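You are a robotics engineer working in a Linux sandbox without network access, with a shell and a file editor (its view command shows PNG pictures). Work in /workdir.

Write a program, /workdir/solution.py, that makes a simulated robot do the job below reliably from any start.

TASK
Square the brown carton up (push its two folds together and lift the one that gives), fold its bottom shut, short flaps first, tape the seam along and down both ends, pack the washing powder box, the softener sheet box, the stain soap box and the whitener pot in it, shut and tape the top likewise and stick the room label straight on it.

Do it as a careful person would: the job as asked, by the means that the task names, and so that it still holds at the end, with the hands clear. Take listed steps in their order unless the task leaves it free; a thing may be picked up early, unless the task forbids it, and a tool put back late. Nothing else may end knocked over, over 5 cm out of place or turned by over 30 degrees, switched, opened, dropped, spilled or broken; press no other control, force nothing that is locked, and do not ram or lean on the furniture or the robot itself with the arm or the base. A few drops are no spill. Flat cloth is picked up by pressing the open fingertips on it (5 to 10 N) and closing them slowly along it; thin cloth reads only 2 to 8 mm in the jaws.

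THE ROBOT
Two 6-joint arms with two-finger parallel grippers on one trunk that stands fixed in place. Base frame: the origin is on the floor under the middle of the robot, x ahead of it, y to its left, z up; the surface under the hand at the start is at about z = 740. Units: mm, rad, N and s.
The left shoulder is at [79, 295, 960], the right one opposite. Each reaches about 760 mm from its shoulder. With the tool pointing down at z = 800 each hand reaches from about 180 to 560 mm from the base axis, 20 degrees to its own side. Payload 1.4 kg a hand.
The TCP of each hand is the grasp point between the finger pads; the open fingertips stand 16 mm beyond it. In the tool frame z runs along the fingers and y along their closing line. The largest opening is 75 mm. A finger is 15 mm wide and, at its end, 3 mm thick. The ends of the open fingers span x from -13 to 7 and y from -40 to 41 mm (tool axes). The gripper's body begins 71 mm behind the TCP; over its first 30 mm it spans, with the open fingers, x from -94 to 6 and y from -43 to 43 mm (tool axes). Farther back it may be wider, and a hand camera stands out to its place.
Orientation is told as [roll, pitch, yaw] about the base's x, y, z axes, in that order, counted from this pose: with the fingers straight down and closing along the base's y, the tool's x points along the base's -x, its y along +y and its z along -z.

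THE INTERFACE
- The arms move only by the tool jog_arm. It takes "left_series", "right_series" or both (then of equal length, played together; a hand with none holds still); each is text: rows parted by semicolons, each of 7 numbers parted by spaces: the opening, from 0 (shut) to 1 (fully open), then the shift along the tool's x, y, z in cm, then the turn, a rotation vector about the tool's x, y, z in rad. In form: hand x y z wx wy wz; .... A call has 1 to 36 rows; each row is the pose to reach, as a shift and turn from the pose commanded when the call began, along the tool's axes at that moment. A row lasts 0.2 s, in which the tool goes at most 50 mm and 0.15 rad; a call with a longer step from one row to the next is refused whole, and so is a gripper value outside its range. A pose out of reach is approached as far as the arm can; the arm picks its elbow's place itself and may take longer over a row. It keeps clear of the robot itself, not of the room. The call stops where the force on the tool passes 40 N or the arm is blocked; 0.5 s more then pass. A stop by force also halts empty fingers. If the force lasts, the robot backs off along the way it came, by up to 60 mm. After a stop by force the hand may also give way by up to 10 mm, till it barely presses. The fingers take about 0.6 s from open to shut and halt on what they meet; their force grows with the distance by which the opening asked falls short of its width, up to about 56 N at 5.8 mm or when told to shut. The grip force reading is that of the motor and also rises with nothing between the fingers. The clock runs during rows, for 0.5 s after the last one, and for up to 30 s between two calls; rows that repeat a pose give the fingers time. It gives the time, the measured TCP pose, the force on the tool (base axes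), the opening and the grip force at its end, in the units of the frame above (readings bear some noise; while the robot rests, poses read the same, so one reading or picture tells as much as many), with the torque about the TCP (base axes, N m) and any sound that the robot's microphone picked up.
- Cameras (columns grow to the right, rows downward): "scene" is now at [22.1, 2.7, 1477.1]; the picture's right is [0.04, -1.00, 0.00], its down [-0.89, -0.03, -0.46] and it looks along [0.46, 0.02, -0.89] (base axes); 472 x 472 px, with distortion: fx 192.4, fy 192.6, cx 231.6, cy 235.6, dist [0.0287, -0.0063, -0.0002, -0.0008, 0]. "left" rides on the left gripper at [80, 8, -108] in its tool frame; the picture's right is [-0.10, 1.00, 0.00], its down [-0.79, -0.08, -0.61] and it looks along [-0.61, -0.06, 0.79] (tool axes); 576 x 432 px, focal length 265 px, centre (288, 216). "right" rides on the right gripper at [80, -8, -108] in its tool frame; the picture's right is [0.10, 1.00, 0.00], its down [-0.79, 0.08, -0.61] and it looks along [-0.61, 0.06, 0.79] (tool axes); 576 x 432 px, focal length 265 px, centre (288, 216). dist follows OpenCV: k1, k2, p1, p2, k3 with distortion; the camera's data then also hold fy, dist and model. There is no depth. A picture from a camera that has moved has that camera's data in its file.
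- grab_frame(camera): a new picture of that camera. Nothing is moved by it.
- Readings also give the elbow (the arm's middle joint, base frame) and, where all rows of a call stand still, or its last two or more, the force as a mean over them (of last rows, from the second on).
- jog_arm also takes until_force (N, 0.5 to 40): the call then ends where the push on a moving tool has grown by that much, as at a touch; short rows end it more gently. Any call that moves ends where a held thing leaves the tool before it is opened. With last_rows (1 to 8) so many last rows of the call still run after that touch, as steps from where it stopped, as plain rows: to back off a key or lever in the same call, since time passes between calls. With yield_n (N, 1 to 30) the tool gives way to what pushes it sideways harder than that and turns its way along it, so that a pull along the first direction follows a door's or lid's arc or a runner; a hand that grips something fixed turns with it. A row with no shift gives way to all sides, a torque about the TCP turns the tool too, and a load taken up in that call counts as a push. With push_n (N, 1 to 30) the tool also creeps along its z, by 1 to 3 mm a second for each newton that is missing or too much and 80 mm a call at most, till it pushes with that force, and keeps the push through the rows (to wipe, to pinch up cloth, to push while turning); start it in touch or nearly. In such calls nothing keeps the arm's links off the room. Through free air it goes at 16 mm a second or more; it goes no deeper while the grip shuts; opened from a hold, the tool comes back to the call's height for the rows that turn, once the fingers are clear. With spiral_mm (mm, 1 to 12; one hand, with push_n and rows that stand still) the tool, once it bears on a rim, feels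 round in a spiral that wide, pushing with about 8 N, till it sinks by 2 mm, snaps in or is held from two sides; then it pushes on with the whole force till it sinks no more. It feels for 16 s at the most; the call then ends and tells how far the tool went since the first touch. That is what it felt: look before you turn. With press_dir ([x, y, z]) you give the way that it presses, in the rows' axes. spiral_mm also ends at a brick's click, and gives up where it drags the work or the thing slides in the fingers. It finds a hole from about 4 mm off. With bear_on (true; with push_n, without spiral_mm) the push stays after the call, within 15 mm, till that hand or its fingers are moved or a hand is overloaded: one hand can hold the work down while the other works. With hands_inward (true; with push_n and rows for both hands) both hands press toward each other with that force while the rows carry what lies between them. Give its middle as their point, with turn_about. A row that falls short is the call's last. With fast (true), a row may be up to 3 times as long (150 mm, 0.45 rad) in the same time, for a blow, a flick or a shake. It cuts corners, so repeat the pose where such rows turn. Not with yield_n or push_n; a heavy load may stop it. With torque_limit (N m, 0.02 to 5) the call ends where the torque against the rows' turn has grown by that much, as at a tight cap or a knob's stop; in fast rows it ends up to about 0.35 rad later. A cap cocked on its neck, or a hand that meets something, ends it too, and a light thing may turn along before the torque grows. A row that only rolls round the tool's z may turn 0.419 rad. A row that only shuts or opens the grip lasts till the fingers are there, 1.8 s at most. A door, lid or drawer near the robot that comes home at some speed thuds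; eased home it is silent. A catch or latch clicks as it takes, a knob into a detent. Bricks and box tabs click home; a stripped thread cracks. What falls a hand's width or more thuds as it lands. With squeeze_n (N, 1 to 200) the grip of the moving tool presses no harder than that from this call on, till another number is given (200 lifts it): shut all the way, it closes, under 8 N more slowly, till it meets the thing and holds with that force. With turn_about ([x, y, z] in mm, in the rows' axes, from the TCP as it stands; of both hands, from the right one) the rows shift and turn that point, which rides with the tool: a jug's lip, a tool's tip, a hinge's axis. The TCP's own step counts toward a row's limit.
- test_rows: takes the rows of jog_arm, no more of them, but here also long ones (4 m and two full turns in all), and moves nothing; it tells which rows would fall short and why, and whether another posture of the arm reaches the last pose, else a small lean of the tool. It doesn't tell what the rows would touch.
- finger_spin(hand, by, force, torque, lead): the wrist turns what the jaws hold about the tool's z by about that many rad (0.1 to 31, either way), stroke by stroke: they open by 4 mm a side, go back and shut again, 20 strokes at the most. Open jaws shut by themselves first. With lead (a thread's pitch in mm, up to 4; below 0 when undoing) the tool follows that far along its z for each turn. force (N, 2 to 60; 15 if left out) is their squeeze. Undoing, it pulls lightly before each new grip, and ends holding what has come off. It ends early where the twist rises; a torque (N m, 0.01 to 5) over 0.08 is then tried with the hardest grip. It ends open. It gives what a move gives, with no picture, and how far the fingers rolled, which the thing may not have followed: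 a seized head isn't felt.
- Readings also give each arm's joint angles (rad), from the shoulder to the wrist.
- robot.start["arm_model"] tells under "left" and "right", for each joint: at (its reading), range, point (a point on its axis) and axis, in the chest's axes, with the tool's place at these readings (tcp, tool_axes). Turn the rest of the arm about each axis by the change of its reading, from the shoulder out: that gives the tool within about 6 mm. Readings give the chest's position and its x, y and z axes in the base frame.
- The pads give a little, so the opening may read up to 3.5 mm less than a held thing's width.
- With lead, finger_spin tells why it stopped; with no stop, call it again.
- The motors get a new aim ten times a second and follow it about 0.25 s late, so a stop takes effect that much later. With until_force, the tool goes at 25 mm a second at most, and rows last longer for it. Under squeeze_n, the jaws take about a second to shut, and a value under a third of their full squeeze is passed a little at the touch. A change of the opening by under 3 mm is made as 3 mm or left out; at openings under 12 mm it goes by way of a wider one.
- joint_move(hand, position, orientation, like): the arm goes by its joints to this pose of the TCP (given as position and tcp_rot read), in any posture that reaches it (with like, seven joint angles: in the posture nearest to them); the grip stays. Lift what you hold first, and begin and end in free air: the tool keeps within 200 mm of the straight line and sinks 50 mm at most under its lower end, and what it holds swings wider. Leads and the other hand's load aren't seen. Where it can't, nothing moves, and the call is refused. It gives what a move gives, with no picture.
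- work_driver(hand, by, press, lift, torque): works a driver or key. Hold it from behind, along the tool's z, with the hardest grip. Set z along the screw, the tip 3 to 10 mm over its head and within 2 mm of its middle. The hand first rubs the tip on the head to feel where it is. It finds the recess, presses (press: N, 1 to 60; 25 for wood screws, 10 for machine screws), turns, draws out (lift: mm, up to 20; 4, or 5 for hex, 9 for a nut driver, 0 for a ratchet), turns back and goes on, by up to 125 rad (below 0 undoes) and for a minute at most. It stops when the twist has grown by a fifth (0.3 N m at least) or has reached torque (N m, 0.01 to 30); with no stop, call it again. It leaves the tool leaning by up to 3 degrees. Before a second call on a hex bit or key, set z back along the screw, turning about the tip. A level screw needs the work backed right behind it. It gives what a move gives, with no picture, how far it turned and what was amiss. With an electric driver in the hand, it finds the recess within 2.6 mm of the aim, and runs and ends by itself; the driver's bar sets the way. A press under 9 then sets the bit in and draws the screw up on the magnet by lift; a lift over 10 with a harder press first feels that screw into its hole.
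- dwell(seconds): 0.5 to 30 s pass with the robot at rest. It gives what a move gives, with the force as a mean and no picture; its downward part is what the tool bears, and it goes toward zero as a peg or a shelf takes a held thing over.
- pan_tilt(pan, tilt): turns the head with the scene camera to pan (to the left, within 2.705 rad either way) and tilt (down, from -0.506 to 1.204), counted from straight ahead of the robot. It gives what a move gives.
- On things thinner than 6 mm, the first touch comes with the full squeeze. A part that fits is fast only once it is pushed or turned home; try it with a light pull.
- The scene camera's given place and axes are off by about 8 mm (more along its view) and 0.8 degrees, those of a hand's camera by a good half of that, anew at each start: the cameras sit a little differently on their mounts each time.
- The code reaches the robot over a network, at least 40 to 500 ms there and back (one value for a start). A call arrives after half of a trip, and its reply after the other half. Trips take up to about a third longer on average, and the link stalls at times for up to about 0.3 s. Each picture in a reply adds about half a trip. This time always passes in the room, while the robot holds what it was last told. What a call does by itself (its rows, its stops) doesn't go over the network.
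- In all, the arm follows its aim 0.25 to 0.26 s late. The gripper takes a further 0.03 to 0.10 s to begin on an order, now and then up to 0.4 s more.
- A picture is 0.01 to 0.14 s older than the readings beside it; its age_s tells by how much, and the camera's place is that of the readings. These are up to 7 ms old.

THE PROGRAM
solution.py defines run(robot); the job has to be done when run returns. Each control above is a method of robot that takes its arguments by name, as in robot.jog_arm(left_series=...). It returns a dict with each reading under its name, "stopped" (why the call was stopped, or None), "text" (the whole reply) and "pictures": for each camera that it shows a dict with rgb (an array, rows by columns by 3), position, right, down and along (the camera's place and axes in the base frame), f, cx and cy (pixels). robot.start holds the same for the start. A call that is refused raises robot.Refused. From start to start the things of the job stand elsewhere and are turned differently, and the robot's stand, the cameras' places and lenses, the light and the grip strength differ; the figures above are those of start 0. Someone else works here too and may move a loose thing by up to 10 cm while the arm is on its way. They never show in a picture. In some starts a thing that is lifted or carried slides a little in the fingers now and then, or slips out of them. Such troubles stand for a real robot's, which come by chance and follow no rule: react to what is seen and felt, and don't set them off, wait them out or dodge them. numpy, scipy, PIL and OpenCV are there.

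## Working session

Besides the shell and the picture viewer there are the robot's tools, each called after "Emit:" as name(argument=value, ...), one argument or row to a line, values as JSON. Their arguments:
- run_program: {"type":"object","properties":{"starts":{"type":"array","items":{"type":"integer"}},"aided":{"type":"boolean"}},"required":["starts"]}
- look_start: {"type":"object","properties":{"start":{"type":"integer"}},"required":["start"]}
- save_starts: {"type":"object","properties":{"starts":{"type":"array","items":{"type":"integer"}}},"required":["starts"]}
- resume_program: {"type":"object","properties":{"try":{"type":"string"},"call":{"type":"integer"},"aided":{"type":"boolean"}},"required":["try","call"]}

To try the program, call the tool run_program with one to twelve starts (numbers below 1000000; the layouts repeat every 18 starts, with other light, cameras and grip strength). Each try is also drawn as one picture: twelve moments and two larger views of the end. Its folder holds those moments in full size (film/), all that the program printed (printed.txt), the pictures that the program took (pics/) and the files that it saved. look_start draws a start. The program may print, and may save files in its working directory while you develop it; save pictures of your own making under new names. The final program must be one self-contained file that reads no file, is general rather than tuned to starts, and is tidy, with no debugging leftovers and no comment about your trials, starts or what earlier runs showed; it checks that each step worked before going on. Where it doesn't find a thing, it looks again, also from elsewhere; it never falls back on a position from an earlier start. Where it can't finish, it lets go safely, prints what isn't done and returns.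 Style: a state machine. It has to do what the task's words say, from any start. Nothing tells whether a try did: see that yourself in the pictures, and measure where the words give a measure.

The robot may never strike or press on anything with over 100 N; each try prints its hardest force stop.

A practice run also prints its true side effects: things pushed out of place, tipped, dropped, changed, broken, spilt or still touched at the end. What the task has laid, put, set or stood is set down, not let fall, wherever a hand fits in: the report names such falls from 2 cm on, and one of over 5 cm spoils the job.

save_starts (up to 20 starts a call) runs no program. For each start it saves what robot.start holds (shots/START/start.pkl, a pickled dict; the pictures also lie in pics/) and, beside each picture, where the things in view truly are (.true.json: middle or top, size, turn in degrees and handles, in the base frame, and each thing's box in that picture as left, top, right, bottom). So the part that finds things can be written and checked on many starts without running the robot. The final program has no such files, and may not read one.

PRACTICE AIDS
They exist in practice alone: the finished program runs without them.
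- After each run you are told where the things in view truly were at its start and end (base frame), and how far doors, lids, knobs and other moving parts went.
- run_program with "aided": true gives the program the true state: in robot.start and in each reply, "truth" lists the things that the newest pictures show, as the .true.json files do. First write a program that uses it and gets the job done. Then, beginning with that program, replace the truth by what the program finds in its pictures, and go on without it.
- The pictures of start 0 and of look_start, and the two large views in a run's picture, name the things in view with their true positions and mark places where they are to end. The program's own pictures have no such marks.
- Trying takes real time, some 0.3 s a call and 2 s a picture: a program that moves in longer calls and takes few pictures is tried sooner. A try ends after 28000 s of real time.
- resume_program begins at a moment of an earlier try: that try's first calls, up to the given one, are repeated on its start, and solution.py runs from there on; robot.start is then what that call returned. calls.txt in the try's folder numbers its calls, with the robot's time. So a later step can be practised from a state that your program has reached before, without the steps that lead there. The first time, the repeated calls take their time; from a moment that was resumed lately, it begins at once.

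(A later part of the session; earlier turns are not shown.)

View /workdir/tmp/scenes0.png

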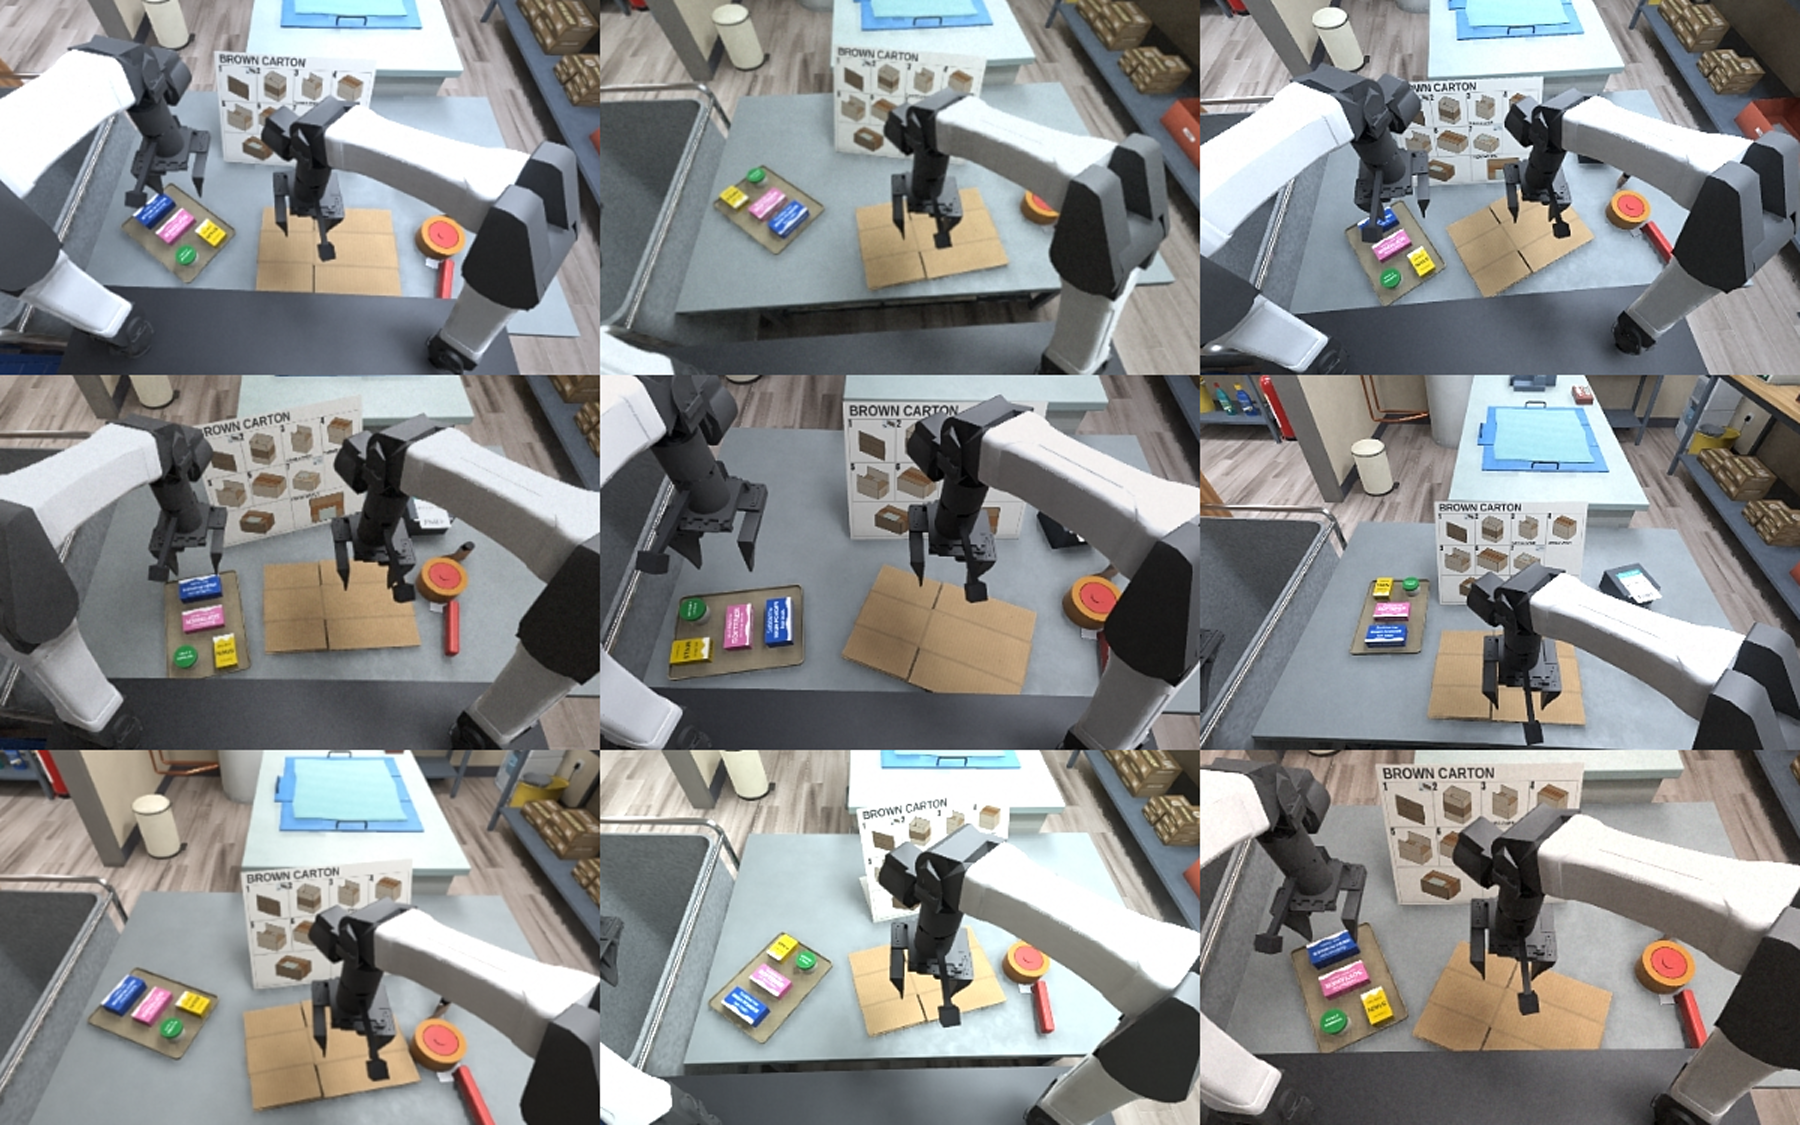

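View /workdir/tmp/scenes1.png

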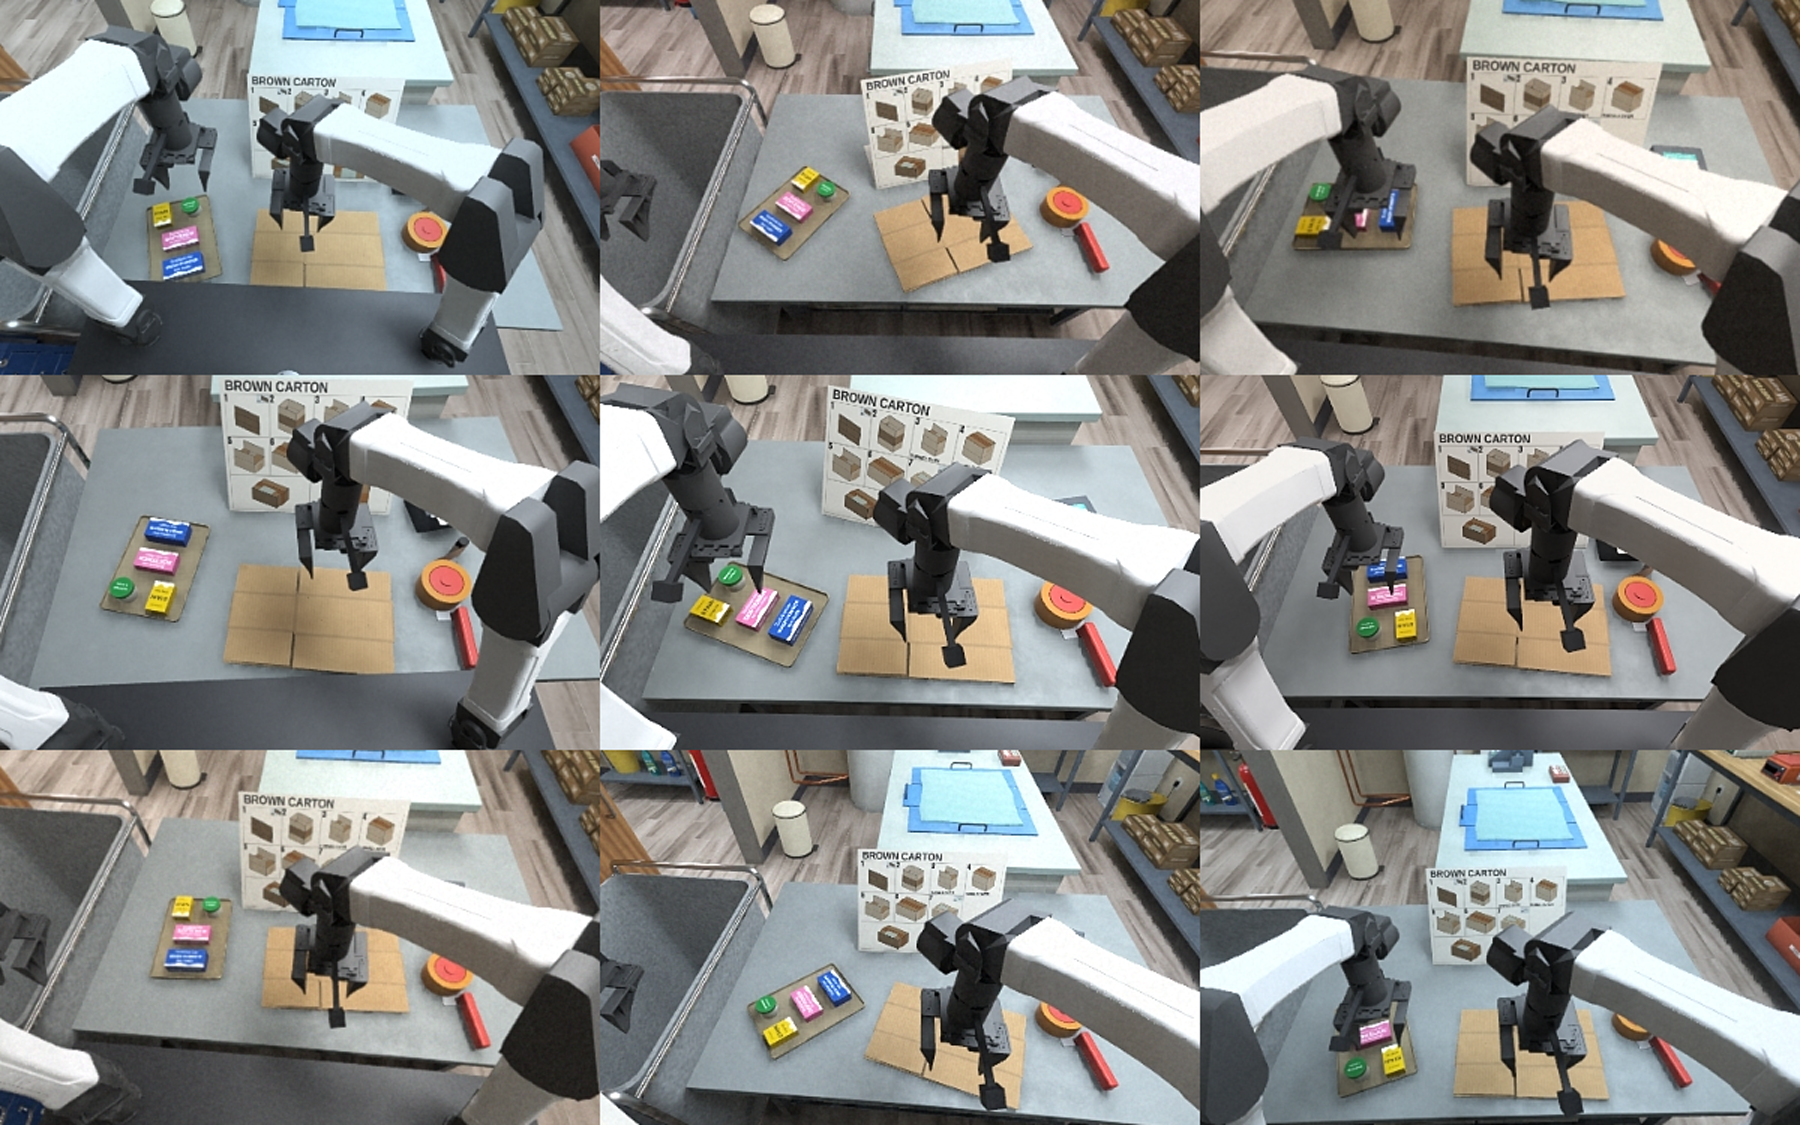

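```bash
cd /workdir; mkdir -p dev; cat > dev/lib0.py <<'EOF'
import numpy as np, cv2, time, os, pickle
from scipy.spatial.transform import Rotation as Rot
R0=np.diag([-1.,1,-1])
def rpy2R(r): return Rot.from_euler('xyz',r).as_matrix()@R0
def R2rpy(R): return Rot.from_matrix(R@R0).as_euler('xyz')
def ori(r=0,p=0,y=0): return rpy2R(np.radians([r,p,y]))
np.set_printoptions(precision=2,suppress=True,linewidth=200)
class Bot:
    def __init__(s,robot):
        s.r=robot; s.last=robot.start
        s.cmd={h:s.pose(h) for h in ('left','right')}
        s.g={h:s.last[h+'_grip_width']/75 for h in ('left','right')}
    def pose(s,h): return np.array(s.last[h+'_position'],float),rpy2R(s.last[h+'_tcp_rot'])
    def jm(s,h,p,R,**k):
        s.last=s.r.joint_move(hand=h,position=[float(x) for x in p],orientation=[float(x) for x in R2rpy(R)],**k)
        s.cmd[h]=(np.array(p,float),R)
        return s.last
    def move(s,step=40,rstep=0.13,hold=0,**k):
        tg={h:k.pop(h) for h in ('left','right') if h in k}
        n=1
        for h,t in tg.items():
            p0,Ra=s.cmd[h]
            n=max(n,int(np.ceil(np.linalg.norm(np.array(t[0])-p0)/step)),int(np.ceil(Rot.from_matrix(Ra.T@t[1]).magnitude()/rstep)))
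        for h,t in tg.items():
            p0,Ra=s.cmd[h]
            d=Ra.T@(np.array(t[0])-p0)/10; w=Rot.from_matrix(Ra.T@t[1]).as_rotvec()
            if len(t)>2: s.g[h]=t[2]
            k[h+'_series']='; '.join(' '.join('%.4f'%v for v in [min(1,s.g[h]),*(d*min(1,i/n)),*(w*min(1,i/n))]) for i in range(1,n+1+hold))
        s.last=s.r.jog_arm(**k)
        for h,t in tg.items(): s.cmd[h]=(np.array(t[0],float),t[1])
        return s.last
    def show(s,tag=''):
        for h in ('left','right'):
            p,R=s.pose(h); c=s.cmd[h]
            print(tag,h,'p',p,'err',p-c[0],'rerr',np.degrees(Rot.from_matrix(R@c[1].T).as_rotvec()),'F',s.last[h+'_wrist_force'],'q',s.last[h+'_joint angles'],'stop',s.last['stopped'])
EOF
cat dev/lib0.py > solution.py; cat >> solution.py <<'EOF'
def run(robot):
    print(os.getcwd(), os.listdir('.'), os.path.exists('/workdir/dev/lib0.py'))
    print([a for a in dir(robot) if not a.startswith('_')])
    b=Bot(robot)
    r=b.move(left=([300,450,1000],ori()),right=([300,-450,1000],ori())); print(r['text']); print(r.keys(), r['pictures'].keys()); b.show()
    r=robot.grab_frame(camera='scene'); print(r['text'], r.keys())
    r=robot.pan_tilt(pan=0,tilt=1.0); print(r['text'], r.keys())
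    b.jm('right',[380,-120,1000],ori(0,-20,0)); b.show(); print(b.last['text'])
    robot.grab_frame(camera='right')
    b.move(right=([500,-80,900],ori(0,-10,0))); b.show()
    robot.grab_frame(camera='right')
    b.move(right=([500,30,900],ori(0,-10,0))); b.show()
    robot.grab_frame(camera='right')
    b.move(right=([450,-400,950],ori(0,15,0))); b.show()
    robot.grab_frame(camera='right')
    b.move(right=([330,-400,900],ori(0,20,0))); b.show()
    robot.grab_frame(camera='right')
    b.move(right=([580,-400,900],ori(0,10,0))); b.show()
    robot.grab_frame(camera='right')
    b.move(right=([450,-300,850],ori(0,0,-90))); b.show()
    r=robot.grab_frame(camera='right')
    for t in r['truth']: print(t)
EOF
```

```text
(no output)
```

Emit:
run_program(
  starts=[6],
  aided=true,
)

```text
start 6: the program ran to its end; ended at 20 s after 17 calls; force stops 0; side effects: none; picture: runs/003_start6/film.png
truly, at the start (base frame, mm): brown carton middle [427.0, 5.0, 742.0], turned -79.0 degrees; washing powder box middle [561.0, 439.0, 760.0], turned 159.0 degrees; brown carton inside top [386.0, -3.0, 818.0], turned -79.0 degrees; softener sheet box middle [530.0, 360.0, 757.0], turned 159.0 degrees; stain soap box middle [537.0, 259.0, 757.0], turned 159.0 degrees; whitener pot middle [457.0, 290.0, 764.0], turned 159.0 degrees; room label middle [658.0, -393.0, 815.0], turned -113.0 degrees; brown carton back bottom flap middle [373.0, -159.0, 751.0], turned to 0.0 degrees (shut 90.0, open 0.0); brown carton front bottom flap middle [343.0, -12.0, 742.0], turned to 0.0 degrees (shut 90.0, open 0.0); brown carton left bottom flap middle [340.0, 23.0, 748.0], turned to 0.0 degrees (shut 90.0, open 0.0); brown carton back wall middle [457.0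, -142.0, 751.0], turned to 178.0 degrees (shut 90.0, open 0.0); brown carton left wall middle [420.0, 40.0, 748.0], turned to 2.0 degrees (shut 90.0, open 0.0); brown carton back top flap middle [542.0, -124.0, 751.0], turned to 0.0 degrees (shut 90.0, open 0.0); brown carton front top flap middle [512.0, 23.0, 742.0], turned to 0.0 degrees (shut 90.0, open 0.0); brown carton left top flap middle [501.0, 56.0, 748.0], turned to 0.0 degrees (shut 90.0, open 0.0); red tape gun middle [399.0, -333.0, 769.0], turned 8.0 degrees
truly, at the end (base frame, mm): brown carton middle [427.0, 5.0, 742.0], turned -79.0 degrees; washing powder box middle [561.0, 439.0, 760.0], turned 159.0 degrees; brown carton inside top [386.0, -3.0, 818.0], turned -79.0 degrees; softener sheet box middle [530.0, 360.0, 757.0], turned 159.0 degrees; stain soap box middle [537.0, 259.0, 757.0], turned 159.0 degrees; whitener pot middle [457.0, 290.0, 764.0], turned 159.0 degrees; room label middle [658.0, -393.0, 815.0], turned -113.0 degrees; brown carton back bottom flap middle [373.0, -159.0, 751.0], turned to 0.0 degrees (shut 90.0, open 0.0); red tape gun middle [399.0, -333.0, 769.0], turned 8.0 degrees; brown carton back wall middle [457.0, -142.0, 751.0], turned to 178.0 degrees (shut 90.0, open 0.0); brown carton back top flap middle [542.0, -124.0, 751.0], turned to 0.0 degrees (shut 90.0, open 0.0); brown carton front bottom flap middle [343.0, -12.0, 742.0], turned to 0.0 degrees (shut 90.0, open 0.0); brown carton left bottom flap middle [340.0, 23.0, 748.0], turned to 0.0 degrees (shut 90.0, open 0.0); brown carton left wall middle [420.0, 40.0, 748.0], turned to 2.0 degrees (shut 90.0, open 0.0); brown carton front top flap middle [512.0, 23.0, 742.0], turned to 0.0 degrees (shut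 90.0, open 0.0); brown carton left top flap middle [501.0, 56.0, 748.0], turned to 0.0 degrees (shut 90.0, open 0.0)
truly, parts that move: brown carton back bottom flap turns from 90 (shut) to 0 (open) degrees: 0 at the start, 0 to 0 on the way, 0 at the end; brown carton front bottom flap turns from 90 (shut) to 0 (open) degrees: 0 at the start, 0 to 0 on the way, 0 at the end; brown carton left bottom flap turns from 90 (shut) to 0 (open) degrees: 0 at the start, 0 to 0 on the way, 0 at the end; brown carton back wall turns from 90 (shut) to 0 (open) degrees: 178 at the start, 178 to 178 on the way, 178 at the end; brown carton left wall turns from 90 (shut) to 0 (open) degrees: 2 at the start, 2 to 2 on the way, 2 at the end; brown carton back top flap turns from 90 (shut) to 0 (open) degrees: 0 at the start, 0 to 0 on the way, 0 at the end; brown carton front top flap turns from 90 (shut) to 0 (open) degrees: 0 at the start, 0 to 0 on the way, 0 at the end; brown carton left top flap turns from 90 (shut) to 0 (open) degrees: 0 at the start, 0 to 0 on the way, 0 at the end
 [208.0, 138.0], 'yaw': -79.0}
{'name': 'softener sheet box', 'centre': [530.0, 360.0, 757.0], 'size': [95.0, 50.0, 26.0], 'yaw': 159.0, 'tilt': 0, 'foot_top_z': [744.0, 770.0]}
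{'name': 'stain soap box', 'centre': [537.0, 259.0, 757.0], 'size': [46.0, 72.0, 26.0], 'yaw': 159.0, 'tilt': 0, 'foot_top_z': [744.0, 770.0]}
{'name': 'whitener pot', 'centre': [457.0, 290.0, 764.0], 'size': [51.0, 51.0, 40.0], 'yaw': 159.0, 'tilt': 0, 'foot_top_z': [744.0, 784.0]}
{'name': 'room label', 'centre': [658.0, -393.0, 815.0], 'size': [76.0, 114.0, 0.0], 'yaw': -113.0, 'tilt': 0, 'foot_top_z': [814.0, 816.0]}
{'name': 'brown carton back bottom flap', 'centre': [373.0, -159.0, 751.0], 'handles': [[350.0, -199.0, 751.0]], 'moves': 'turns', 'axis': [0.2, -0.98, 0.0], 'pivot': [410.0, -151.0, 751.0], 'now': 0.0, 'shut_open': [90.0, 0.0]}
{'name': 'red tape gun', 'centre': [399.0, -333.0, 769.0], 'size': [307.0, 125.0, 58.0], 'yaw': 8.0, 'tilt': 0, 'foot_top_z': [740.0, 798.0], 'handles': [[309.0, -363.0, 769.0]]}
{'name': 'brown carton back wall', 'centre': [457.0, -142.0, 751.0], 'moves': 'turns', 'axis': [-0.98, -0.2, 0.0], 'pivot': [479.0, -249.0, 749.0], 'now': 178.0, 'shut_open': [90.0, 0.0]}
{'name': 'brown carton back top flap', 'centre': [542.0, -124.0, 751.0], 'handles': [[571.0, -118.0, 751.0]], 'moves': 'turns', 'axis': [-0.2, 0.98, 0.0], 'pivot': [504.0, -132.0, 751.0], 'now': 0.0, 'shut_open': [90.0, 0.0]}
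{'name': 'brown carton front bottom flap', 'centre': [343.0, -12.0, 742.0], 'handles': [[307.0, 17.0, 742.0]], 'moves': 'turns', 'axis': [-0.2, 0.98, 0.0], 'pivot': [380.0, -4.0, 742.0], 'now': 0.0, 'shut_open': [90.0, 0.0]}
{'name': 'brown carton left bottom flap', 'centre': [340.0, 23.0, 748.0], 'handles': [[315.0, -6.0, 749.0]], 'moves': 'turns', 'axis': [0.2, -0.98, 0.03], 'pivot': [377.0, 31.0, 748.0], 'now': 0.0, 'shut_open': [90.0, 0.0]}
{'name': 'brown carton left wall', 'centre': [420.0, 40.0, 748.0], 'moves': 'turns', 'axis': [-0.98, -0.2, 0.0], 'pivot': [435.0, -34.0, 749.0], 'now': 2.0, 'shut_open': [90.0, 0.0]}
{'name': 'brown carton front top flap', 'centre': [512.0, 23.0, 742.0], 'handles': [[541.0, 28.0, 742.0]], 'moves': 'turns', 'axis': [0.2, -0.98, 0.0], 'pivot': [475.0, 15.0, 742.0], 'now': 0.0, 'shut_open': [90.0, 0.0]}
{'name': 'brown carton left top flap', 'centre': [501.0, 56.0, 748.0], 'handles': [[530.0, 62.0, 748.0]], 'moves': 'turns', 'axis': [-0.2, 0.98, -0.03], 'pivot': [464.0, 49.0, 748.0], 'now': 0.0, 'shut_open': [90.0, 0.0]}
```

```bash
cd /workdir; ls -R runs/003_start6; cat runs/003_start6/calls.txt; head -c 9000 runs/003_start6/printed.txt
```

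```text
runs/003_start6:
calls.txt
film
film.png
pics
printed.txt
solution.py

runs/003_start6/film:
00_0s.png
01_0s.png
02_3s.png
03_3s.png
04_8s.png
05_8s.png
06_14s.png
07_14s.png
08_19s.png
09_19s.png
10_20s.png
11_20s.png

runs/003_start6/pics:
000_left.json
000_left.png
000_right.json
000_right.png
000_scene.json
000_scene.png
002_scene.json
002_scene.png
005_right.json
005_right.png
008_right.json
008_right.png
010_right.json
010_right.png
012_right.json
012_right.png
015_right.json
015_right.png
017_right.json
017_right.png
020_right.json
020_right.png
1 2.6 s jog_arm
2 2.9 s grab_frame
3 4.2 s pan_tilt
4 5.8 s joint_move
5 6.2 s grab_frame
6 8.0 s jog_arm
7 8.2 s grab_frame
8 9.6 s jog_arm
9 9.7 s grab_frame
10 11.9 s jog_arm
11 12.1 s grab_frame
12 13.7 s jog_arm
13 13.9 s grab_frame
14 15.7 s jog_arm
15 15.8 s grab_frame
16 19.2 s jog_arm
17 19.4 s grab_frame
/workdir/runs/003_start6 ['.link', 'solution.py', 'printed.txt', 'pics'] True
['Refused', 'start']
clock: 2.6
left_position: [305.2, 456.5, 995.8]
left_tcp_rot: [0.002, -0.004, -0.014]
left_wrist_force: [5.6, 3.9, 2.1]
left_torque: [0.11, -0.07, -0.04]
left_grip_width: 74.9
left_grasp_force: 0.0
left_joint angles: [-0.494, 0.213, 0.0, 1.525, 1.4, 1.571, -0.508]
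left_elbow: [127.0, 335.9, 1218.2]
right_position: [301.9, -446.5, 997.3]
right_tcp_rot: [-0.007, -0.011, -0.033]
right_wrist_force: [-5.4, 2.5, -4.0]
right_torque: [0.02, -0.1, -0.11]
right_grip_width: 74.9
right_grasp_force: 0.0
right_joint angles: [-0.475, 0.18, 0.0, 1.559, 1.391, 1.573, -0.442]
right_elbow: [119.9, -331.0, 1220.0]
left joints allow a turn about the tool's z of: [1.571, -2.618]
right joints allow a turn about the tool's z of: [2.618, -1.571]
chest position: [-0.0, -0.2, 959.9]
chest axes: [[1.0, 0.0, 0.0], [0.0, 1.0, 0.0001], [0.0, -0.0001, 1.0]]
head pan, tilt: [0.03, 0.878]
dict_keys(['stopped', 'text', 'clock', 'left_position', 'left_tcp_rot', 'left_wrist_force', 'left_torque', 'left_grip_width', 'left_grasp_force', 'left_joint angles', 'left_elbow', 'right_position', 'right_tcp_rot', 'right_wrist_force', 'right_torque', 'right_grip_width', 'right_grasp_force', 'right_joint angles', 'right_elbow', "left joints allow a turn about the tool's z of", "right joints allow a turn about the tool's z of", 'chest position', 'chest axes', 'head pan, tilt', 'truth', 'pictures']) dict_keys([])
 left p [305.2 456.5 995.8] err [ 5.2  6.5 -4.2] rerr [ 0.11 -0.23 -0.8 ] F [5.6, 3.9, 2.1] q [-0.494, 0.213, 0.0, 1.525, 1.4, 1.571, -0.508] stop None
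 right p [ 301.9 -446.5  997.3] err [ 1.9  3.5 -2.7] rerr [-0.41 -0.62 -1.89] F [-5.4, 2.5, -4.0] q [-0.475, 0.18, 0.0, 1.559, 1.391, 1.573, -0.442] stop None
taken dict_keys(['stopped', 'text', 'taken', 'truth', 'pictures'])
clock: 4.2
left_position: [304.5, 455.5, 996.1]
left_tcp_rot: [0.0, -0.002, -0.005]
left_wrist_force: [5.2, 4.2, 2.0]
left_torque: [0.03, -0.09, -0.07]
left_grip_width: 74.9
left_grasp_force: 0.1
left_joint angles: [-0.494, 0.213, 0.0, 1.525, 1.401, 1.571, -0.499]
left_elbow: [127.0, 335.9, 1218.2]
right_position: [299.8, -447.0, 997.7]
right_tcp_rot: [-0.005, -0.004, -0.012]
right_wrist_force: [-4.7, 3.3, -4.3]
right_torque: [-0.05, -0.02, -0.05]
right_grip_width: 74.9
right_grasp_force: 0.1
right_joint angles: [-0.478, 0.18, 0.0, 1.557, 1.4, 1.574, -0.466]
right_elbow: [119.9, -331.0, 1220.0]
chest position: [-0.0, -0.1, 959.9]
chest axes: [[1.0, 0.0, 0.0], [0.0, 1.0, 0.0], [0.0, 0.0, 1.0]]
head pan, tilt: [0.002, 1.0] dict_keys(['stopped', 'text', 'clock', 'left_position', 'left_tcp_rot', 'left_wrist_force', 'left_torque', 'left_grip_width', 'left_grasp_force', 'left_joint angles', 'left_elbow', 'right_position', 'right_tcp_rot', 'right_wrist_force', 'right_torque', 'right_grip_width', 'right_grasp_force', 'right_joint angles', 'right_elbow', 'chest position', 'chest axes', 'head pan, tilt', 'truth', 'pictures'])
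 left p [304.3 455.4 996.1] err [ 4.3  5.4 -3.9] rerr [ 0.    0.   -0.29] F [4.5, 3.6, 2.0] q [-0.494, 0.213, 0.0, 1.525, 1.403, 1.571, -0.499] stop None
 right p [ 370.3 -122.1 1000.3] err [-9.7 -2.1  0.3] rerr [0.05 1.9  3.3 ] F [-7.0, -4.5, -4.4] q [0.532, 0.218, 0.0, 1.492, 1.148, 1.712, 0.456] stop None
clock: 5.8
left_position: [304.3, 455.4, 996.1]
left_tcp_rot: [0.0, 0.0, -0.005]
left_wrist_force: [4.5, 3.6, 2.0]
left_torque: [0.12, -0.01, -0.09]
left_grip_width: 74.9
left_grasp_force: 0.0
left_joint angles: [-0.494, 0.213, 0.0, 1.525, 1.403, 1.571, -0.499]
left_elbow: [127.0, 335.9, 1218.2]
right_position: [370.3, -122.1, 1000.3]
right_tcp_rot: [0.002, -0.316, 0.057]
right_wrist_force: [-7.0, -4.5, -4.4]
right_torque: [0.02, 0.12, 0.1]
right_grip_width: 74.9
right_grasp_force: 0.1
right_joint angles: [0.532, 0.218, 0.0, 1.492, 1.148, 1.712, 0.456]
right_elbow: [127.0, -260.9, 1218.1]
chest position: [-0.0, -0.1, 959.9]
chest axes: [[1.0, 0.0001, 0.0], [-0.0001, 1.0, 0.0], [0.0, 0.0, 1.0]]
head pan, tilt: [0.002, 1.0]
 left p [304.3 455.1 996.1] err [ 4.3  5.1 -3.9] rerr [ 0.    0.   -0.29] F [5.4, 4.1, 1.9] q [-0.494, 0.213, 0.0, 1.525, 1.403, 1.571, -0.499] stop None
 right p [507.9 -72.7 905.7] err [7.9 7.3 5.7] rerr [ 0.6  -3.01 -0.5 ] F [-9.3, -3.8, -3.3] q [0.461, 1.011, 0.0, 0.6, 1.323, 1.663, 0.461] stop None
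 left p [304.3 455.  996.1] err [ 4.3  5.  -3.9] rerr [ 0.    0.   -0.29] F [6.0, 3.3, 2.5] q [-0.494, 0.211, 0.0, 1.527, 1.403, 1.571, -0.499] stop None
 right p [500.5 -58.1 903.3] err [  0.5 -88.1   3.3] rerr [ 0.   -0.77  0.52] F [-1.1, -1.2, 0.3] q [0.49, 1.175, 0.0, 0.288, 1.511, 1.658, 0.476] stop None
 left p [304.3 454.8 995.9] err [ 4.3  4.8 -4.1] rerr [ 0.    0.   -0.29] F [5.3, 4.8, 1.6] q [-0.492, 0.211, 0.0, 1.527, 1.403, 1.571, -0.499] stop None
 right p [ 465.1 -319.7  911.9] err [ 15.1  80.3 -38.1] rerr [-0.79 -8.8  -1.36] F [3.4, -0.1, -2.3] q [-0.042, 0.881, 0.0, 0.857, 1.511, 1.585, -0.016] stop None
 left p [304.2 454.7 995.9] err [ 4.2  4.7 -4.1] rerr [ 0.    0.   -0.29] F [5.0, 3.9, 2.0] q [-0.492, 0.211, 0.0, 1.527, 1.403, 1.571, -0.497] stop None
 right p [ 349.  -317.4  854. ] err [ 19.   82.6 -46. ] rerr [-0.19 -6.82 -0.35] F [6.2, -0.4, -1.0] q [-0.047, 0.553, 0.0, 1.695, 1.124, 1.585, -0.038] stop None
 left p [304.2 454.6 995.9] err [ 4.2  4.6 -4.1] rerr [ 0.    0.   -0.29] F [5.1, 2.7, 2.8] q [-0.492, 0.211, 0.0, 1.529, 1.403, 1.571, -0.497] stop None
 right p [ 509.1 -322.8  894.2] err [-70.9  77.2  -5.8] rerr [-0.7  -9.2  -0.11] F [-5.5, -0.1, -0.3] q [-0.042, 1.042, 0.0, 0.607, 1.506, 1.583, -0.038] stop None
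 left p [304.1 454.3 995.9] err [ 4.1  4.3 -4.1] rerr [-0.11  0.   -0.4 ] F [4.6, 3.3, 2.2] q [-0.492, 0.211, 0.0, 1.529, 1.403, 1.571, -0.497] stop None
 right p [ 371.9 -219.8  813.5] err [-78.1  80.2 -36.5] rerr [ 0.61 -4.    2.78] F [5.8, 1.0, -2.0] q [0.112, 0.318, 0.0, 2.169, 0.585, 1.566, 1.635] stop None
{'name': 'brown carton', 'centre': [427.0, 5.0, 742.0], 'size': [220.0, 96.0, 4.0], 'yaw': -79.0, 'tilt': 0, 'foot_top_z': [740.0, 743.0]}
{'name': 'washing powder box', 'centre': [561.0, 439.0, 760.0], 'size': [100.0, 52.0, 32.0], 'yaw': 159.0, 'tilt': 0, 'foot_top_z': [744.0, 776.0]}
{'name': 'brown carton inside', 'top': [386.0, -3.0, 818.0], 'size': [208.0, 138.0], 'yaw': -79.0}
{'name': 'softener sheet box', 'centre': [530.0, 360.0, 757.0], 'size': [95.0, 50.0, 26.0], 'yaw': 159.0, 'tilt': 0, 'foot_top_z': [744.0, 770.0]}
{'name': 'stain soap box', 'centre': [537.0, 259.0, 757.0], 'size': [46.0, 72.0, 26.0], 'yaw': 159.0, 'tilt': 0, 'foot_top_z': [744.0, 770.0]}
{'name': 'whitener pot', 'centre': [457.0, 290.0, 764.0], 'size': [51.0, 51.0, 40.0], 'yaw': 159.0, 'tilt': 0, 'foot_top_z': [744.0, 784.0]}
{'name': 'room label', 'centre': [658.0, -393.0, 815.0], 'size': [76.0, 114.0, 0.0], 'yaw': -113.0, 'tilt': 0, 'foot_top_z': [814.0, 816.0]}
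{'name': 'brown carton back bottom flap', 'centre': [373.0, -159.0, 751.0], 'handles': [[350.0, -199.0, 751.0]], 'moves': 'turns', 'axis': [0.2, -0.98, 0.0], 'pivot': [410.0, -151.0, 751.0], 'now': 0.0, 'shut_open': [90.0, 0.0]}
{'name': 'red tape gun', 'centre': [399.0, -333.0, 769.0], 'size': [307.0, 125.0, 58.0], 'yaw': 8.0, 'tilt': 0, 'foot_top_z': [740.0, 798.0], 'handles': [[309.0, -363.0, 769.0]]}
{'name': 'brown carton back wall', 'centre': [457.0, -142.0, 751.0], 'moves': 'turns', 'axis': [-0.98, -0.2, 0.0], 'pivot': [479.0, -249.0, 749.0], 'now': 178.0, 'shut_open': [90.0, 0.0]}
{'name': 'brown carton back top flap', 'centre': [542.0, -124.0, 751.0], 'handles': [[571.0, -118.0, 751.0]], 'moves': 'turns', 'axis': [-0.2, 0.98, 0.0], 'pivot': [504.0, -132.0, 751.0], 'now': 0.0, 'shut_open': [90.0, 0.0]}
{'name': 'brown carton front bottom flap', 'centre': [343.0, -12.0, 742.0], 'handles': [[307.0, 17.0, 742.0]], 'moves': 'turns', 'axis': [-0.2, 0.98, 0.0], 'pivot': [380.0, -4.0, 742.0], 'now': 0.0, 'shut_open': [90.0, 0.0]}
{'name': 'brown carton left bottom flap', 'centre': [340.0, 23.0, 748.0], 'handles': [[315.0, -6.0, 749.0]], 'moves': 'turns', 'axis': [0.2, -0.98, 0.03], 'pivot': [377.0, 31.0, 748.0], 'now': 0.0, 'shut_open': [90.0, 0.0]}
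{'name': 'brown carton left wall', 'centre': [420.0, 40.0, 748.0], 'moves': 'turns', 'axis': [-0.98, -0.2, 0.0], 'pivot': [435.0, -34.0, 749.0], 'now': 2.0, 'shut_open': [90.0, 0.0]}
{'name': 'brown carton front top flap', 'centre': [512.0, 23.0, 742.0], 'handles': [[541.0, 28.0, 742.0]], 'moves': 'turns', 'axis': [0.2, -0.98, 0.0], 'pivot': [475.0, 15.0, 742.0], 'now': 0.0, 'shut_open': [90.0, 0.0]}
{'name': 'brown carton left top flap', 'centre': [501.0, 56.0, 748.0], 'handles': [[530.0, 62.0, 748.0]], 'moves': 'turns', 'axis': [-0.2, 0.98, -0.03], 'pivot': [464.0, 49.0, 748.0], 'now': 0.0, 'shut_open': [90.0, 0.0]}
```

View /workdir/runs/003_start6/film.png

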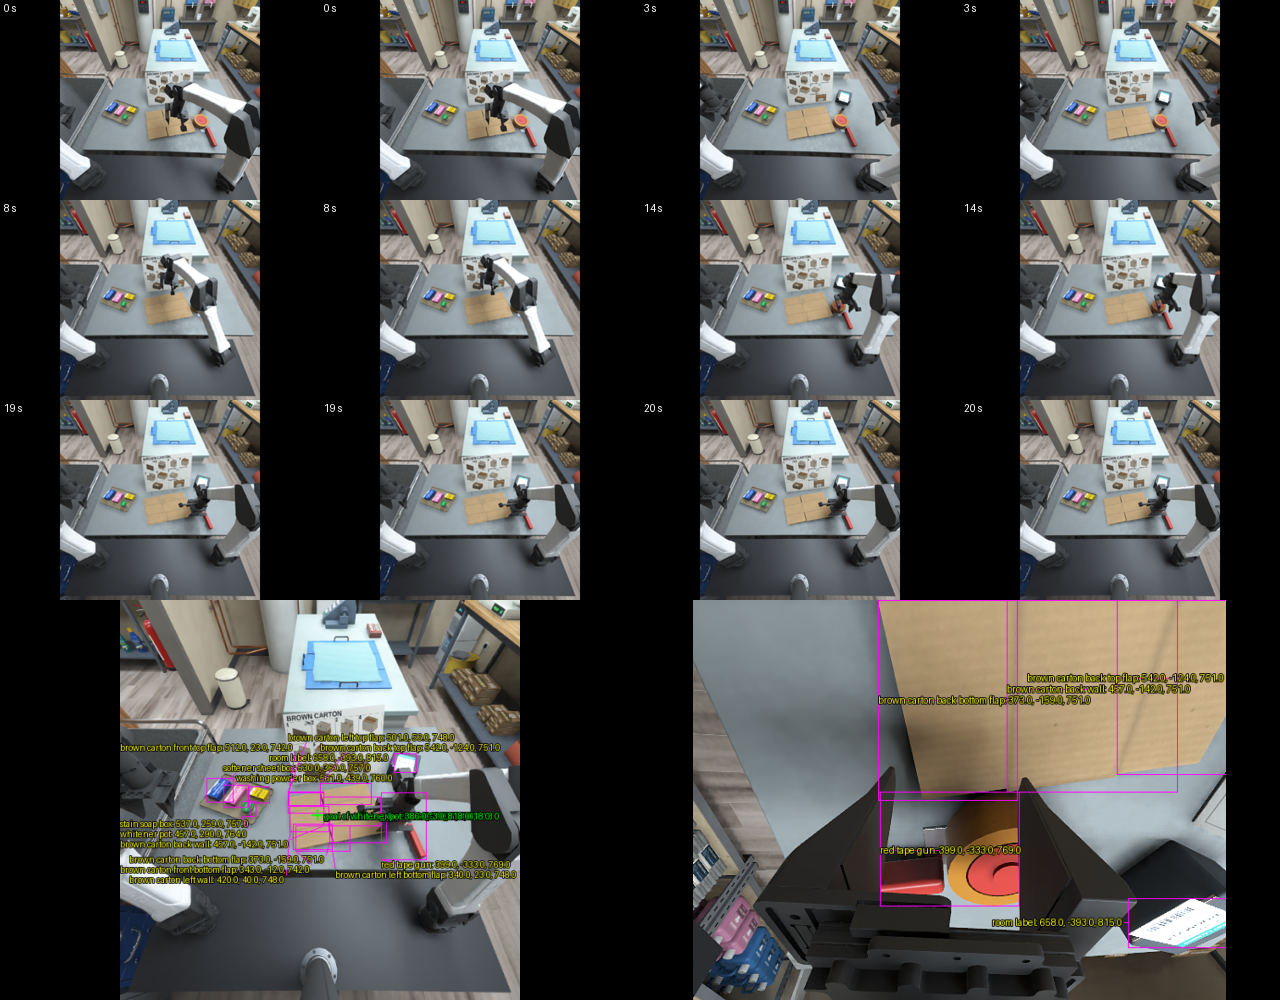

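```bash
cd /workdir; cat > dev/mont.py <<'EOF'
import sys,cv2,numpy as np,glob,os
# usage: mont.py out cols scale files...
out,cols,sc=sys.argv[1],int(sys.argv[2]),float(sys.argv[3])
ims=[]
for f in sys.argv[4:]:
    im=cv2.imread(f)
    if 'right' in os.path.basename(f) or 'left' in os.path.basename(f): im=im[::-1,::-1].copy()
    im=cv2.resize(im,None,fx=sc,fy=sc,interpolation=cv2.INTER_CUBIC if sc>1 else cv2.INTER_AREA)
    cv2.putText(im,os.path.basename(f)[:-4],(4,16),0,0.55,(0,255,255),2)
    ims.append(im)
H=max(i.shape[0] for i in ims);W=max(i.shape[1] for i in ims)
rows=(len(ims)+cols-1)//cols
g=np.zeros((rows*H,cols*W,3),np.uint8)
for k,i in enumerate(ims): g[k//cols*H:k//cols*H+i.shape[0],k%cols*W:k%cols*W+i.shape[1]]=i
cv2.imwrite(out,g)
EOF
cd runs/003_start6/pics; python3 /workdir/dev/mont.py /workdir/tmp/a.png 2 1.5 005_right.png 008_right.png 012_right.png 017_right.png; python3 /workdir/dev/mont.py /workdir/tmp/b.png 1 3 002_scene.png
```

```text
(no output)
```

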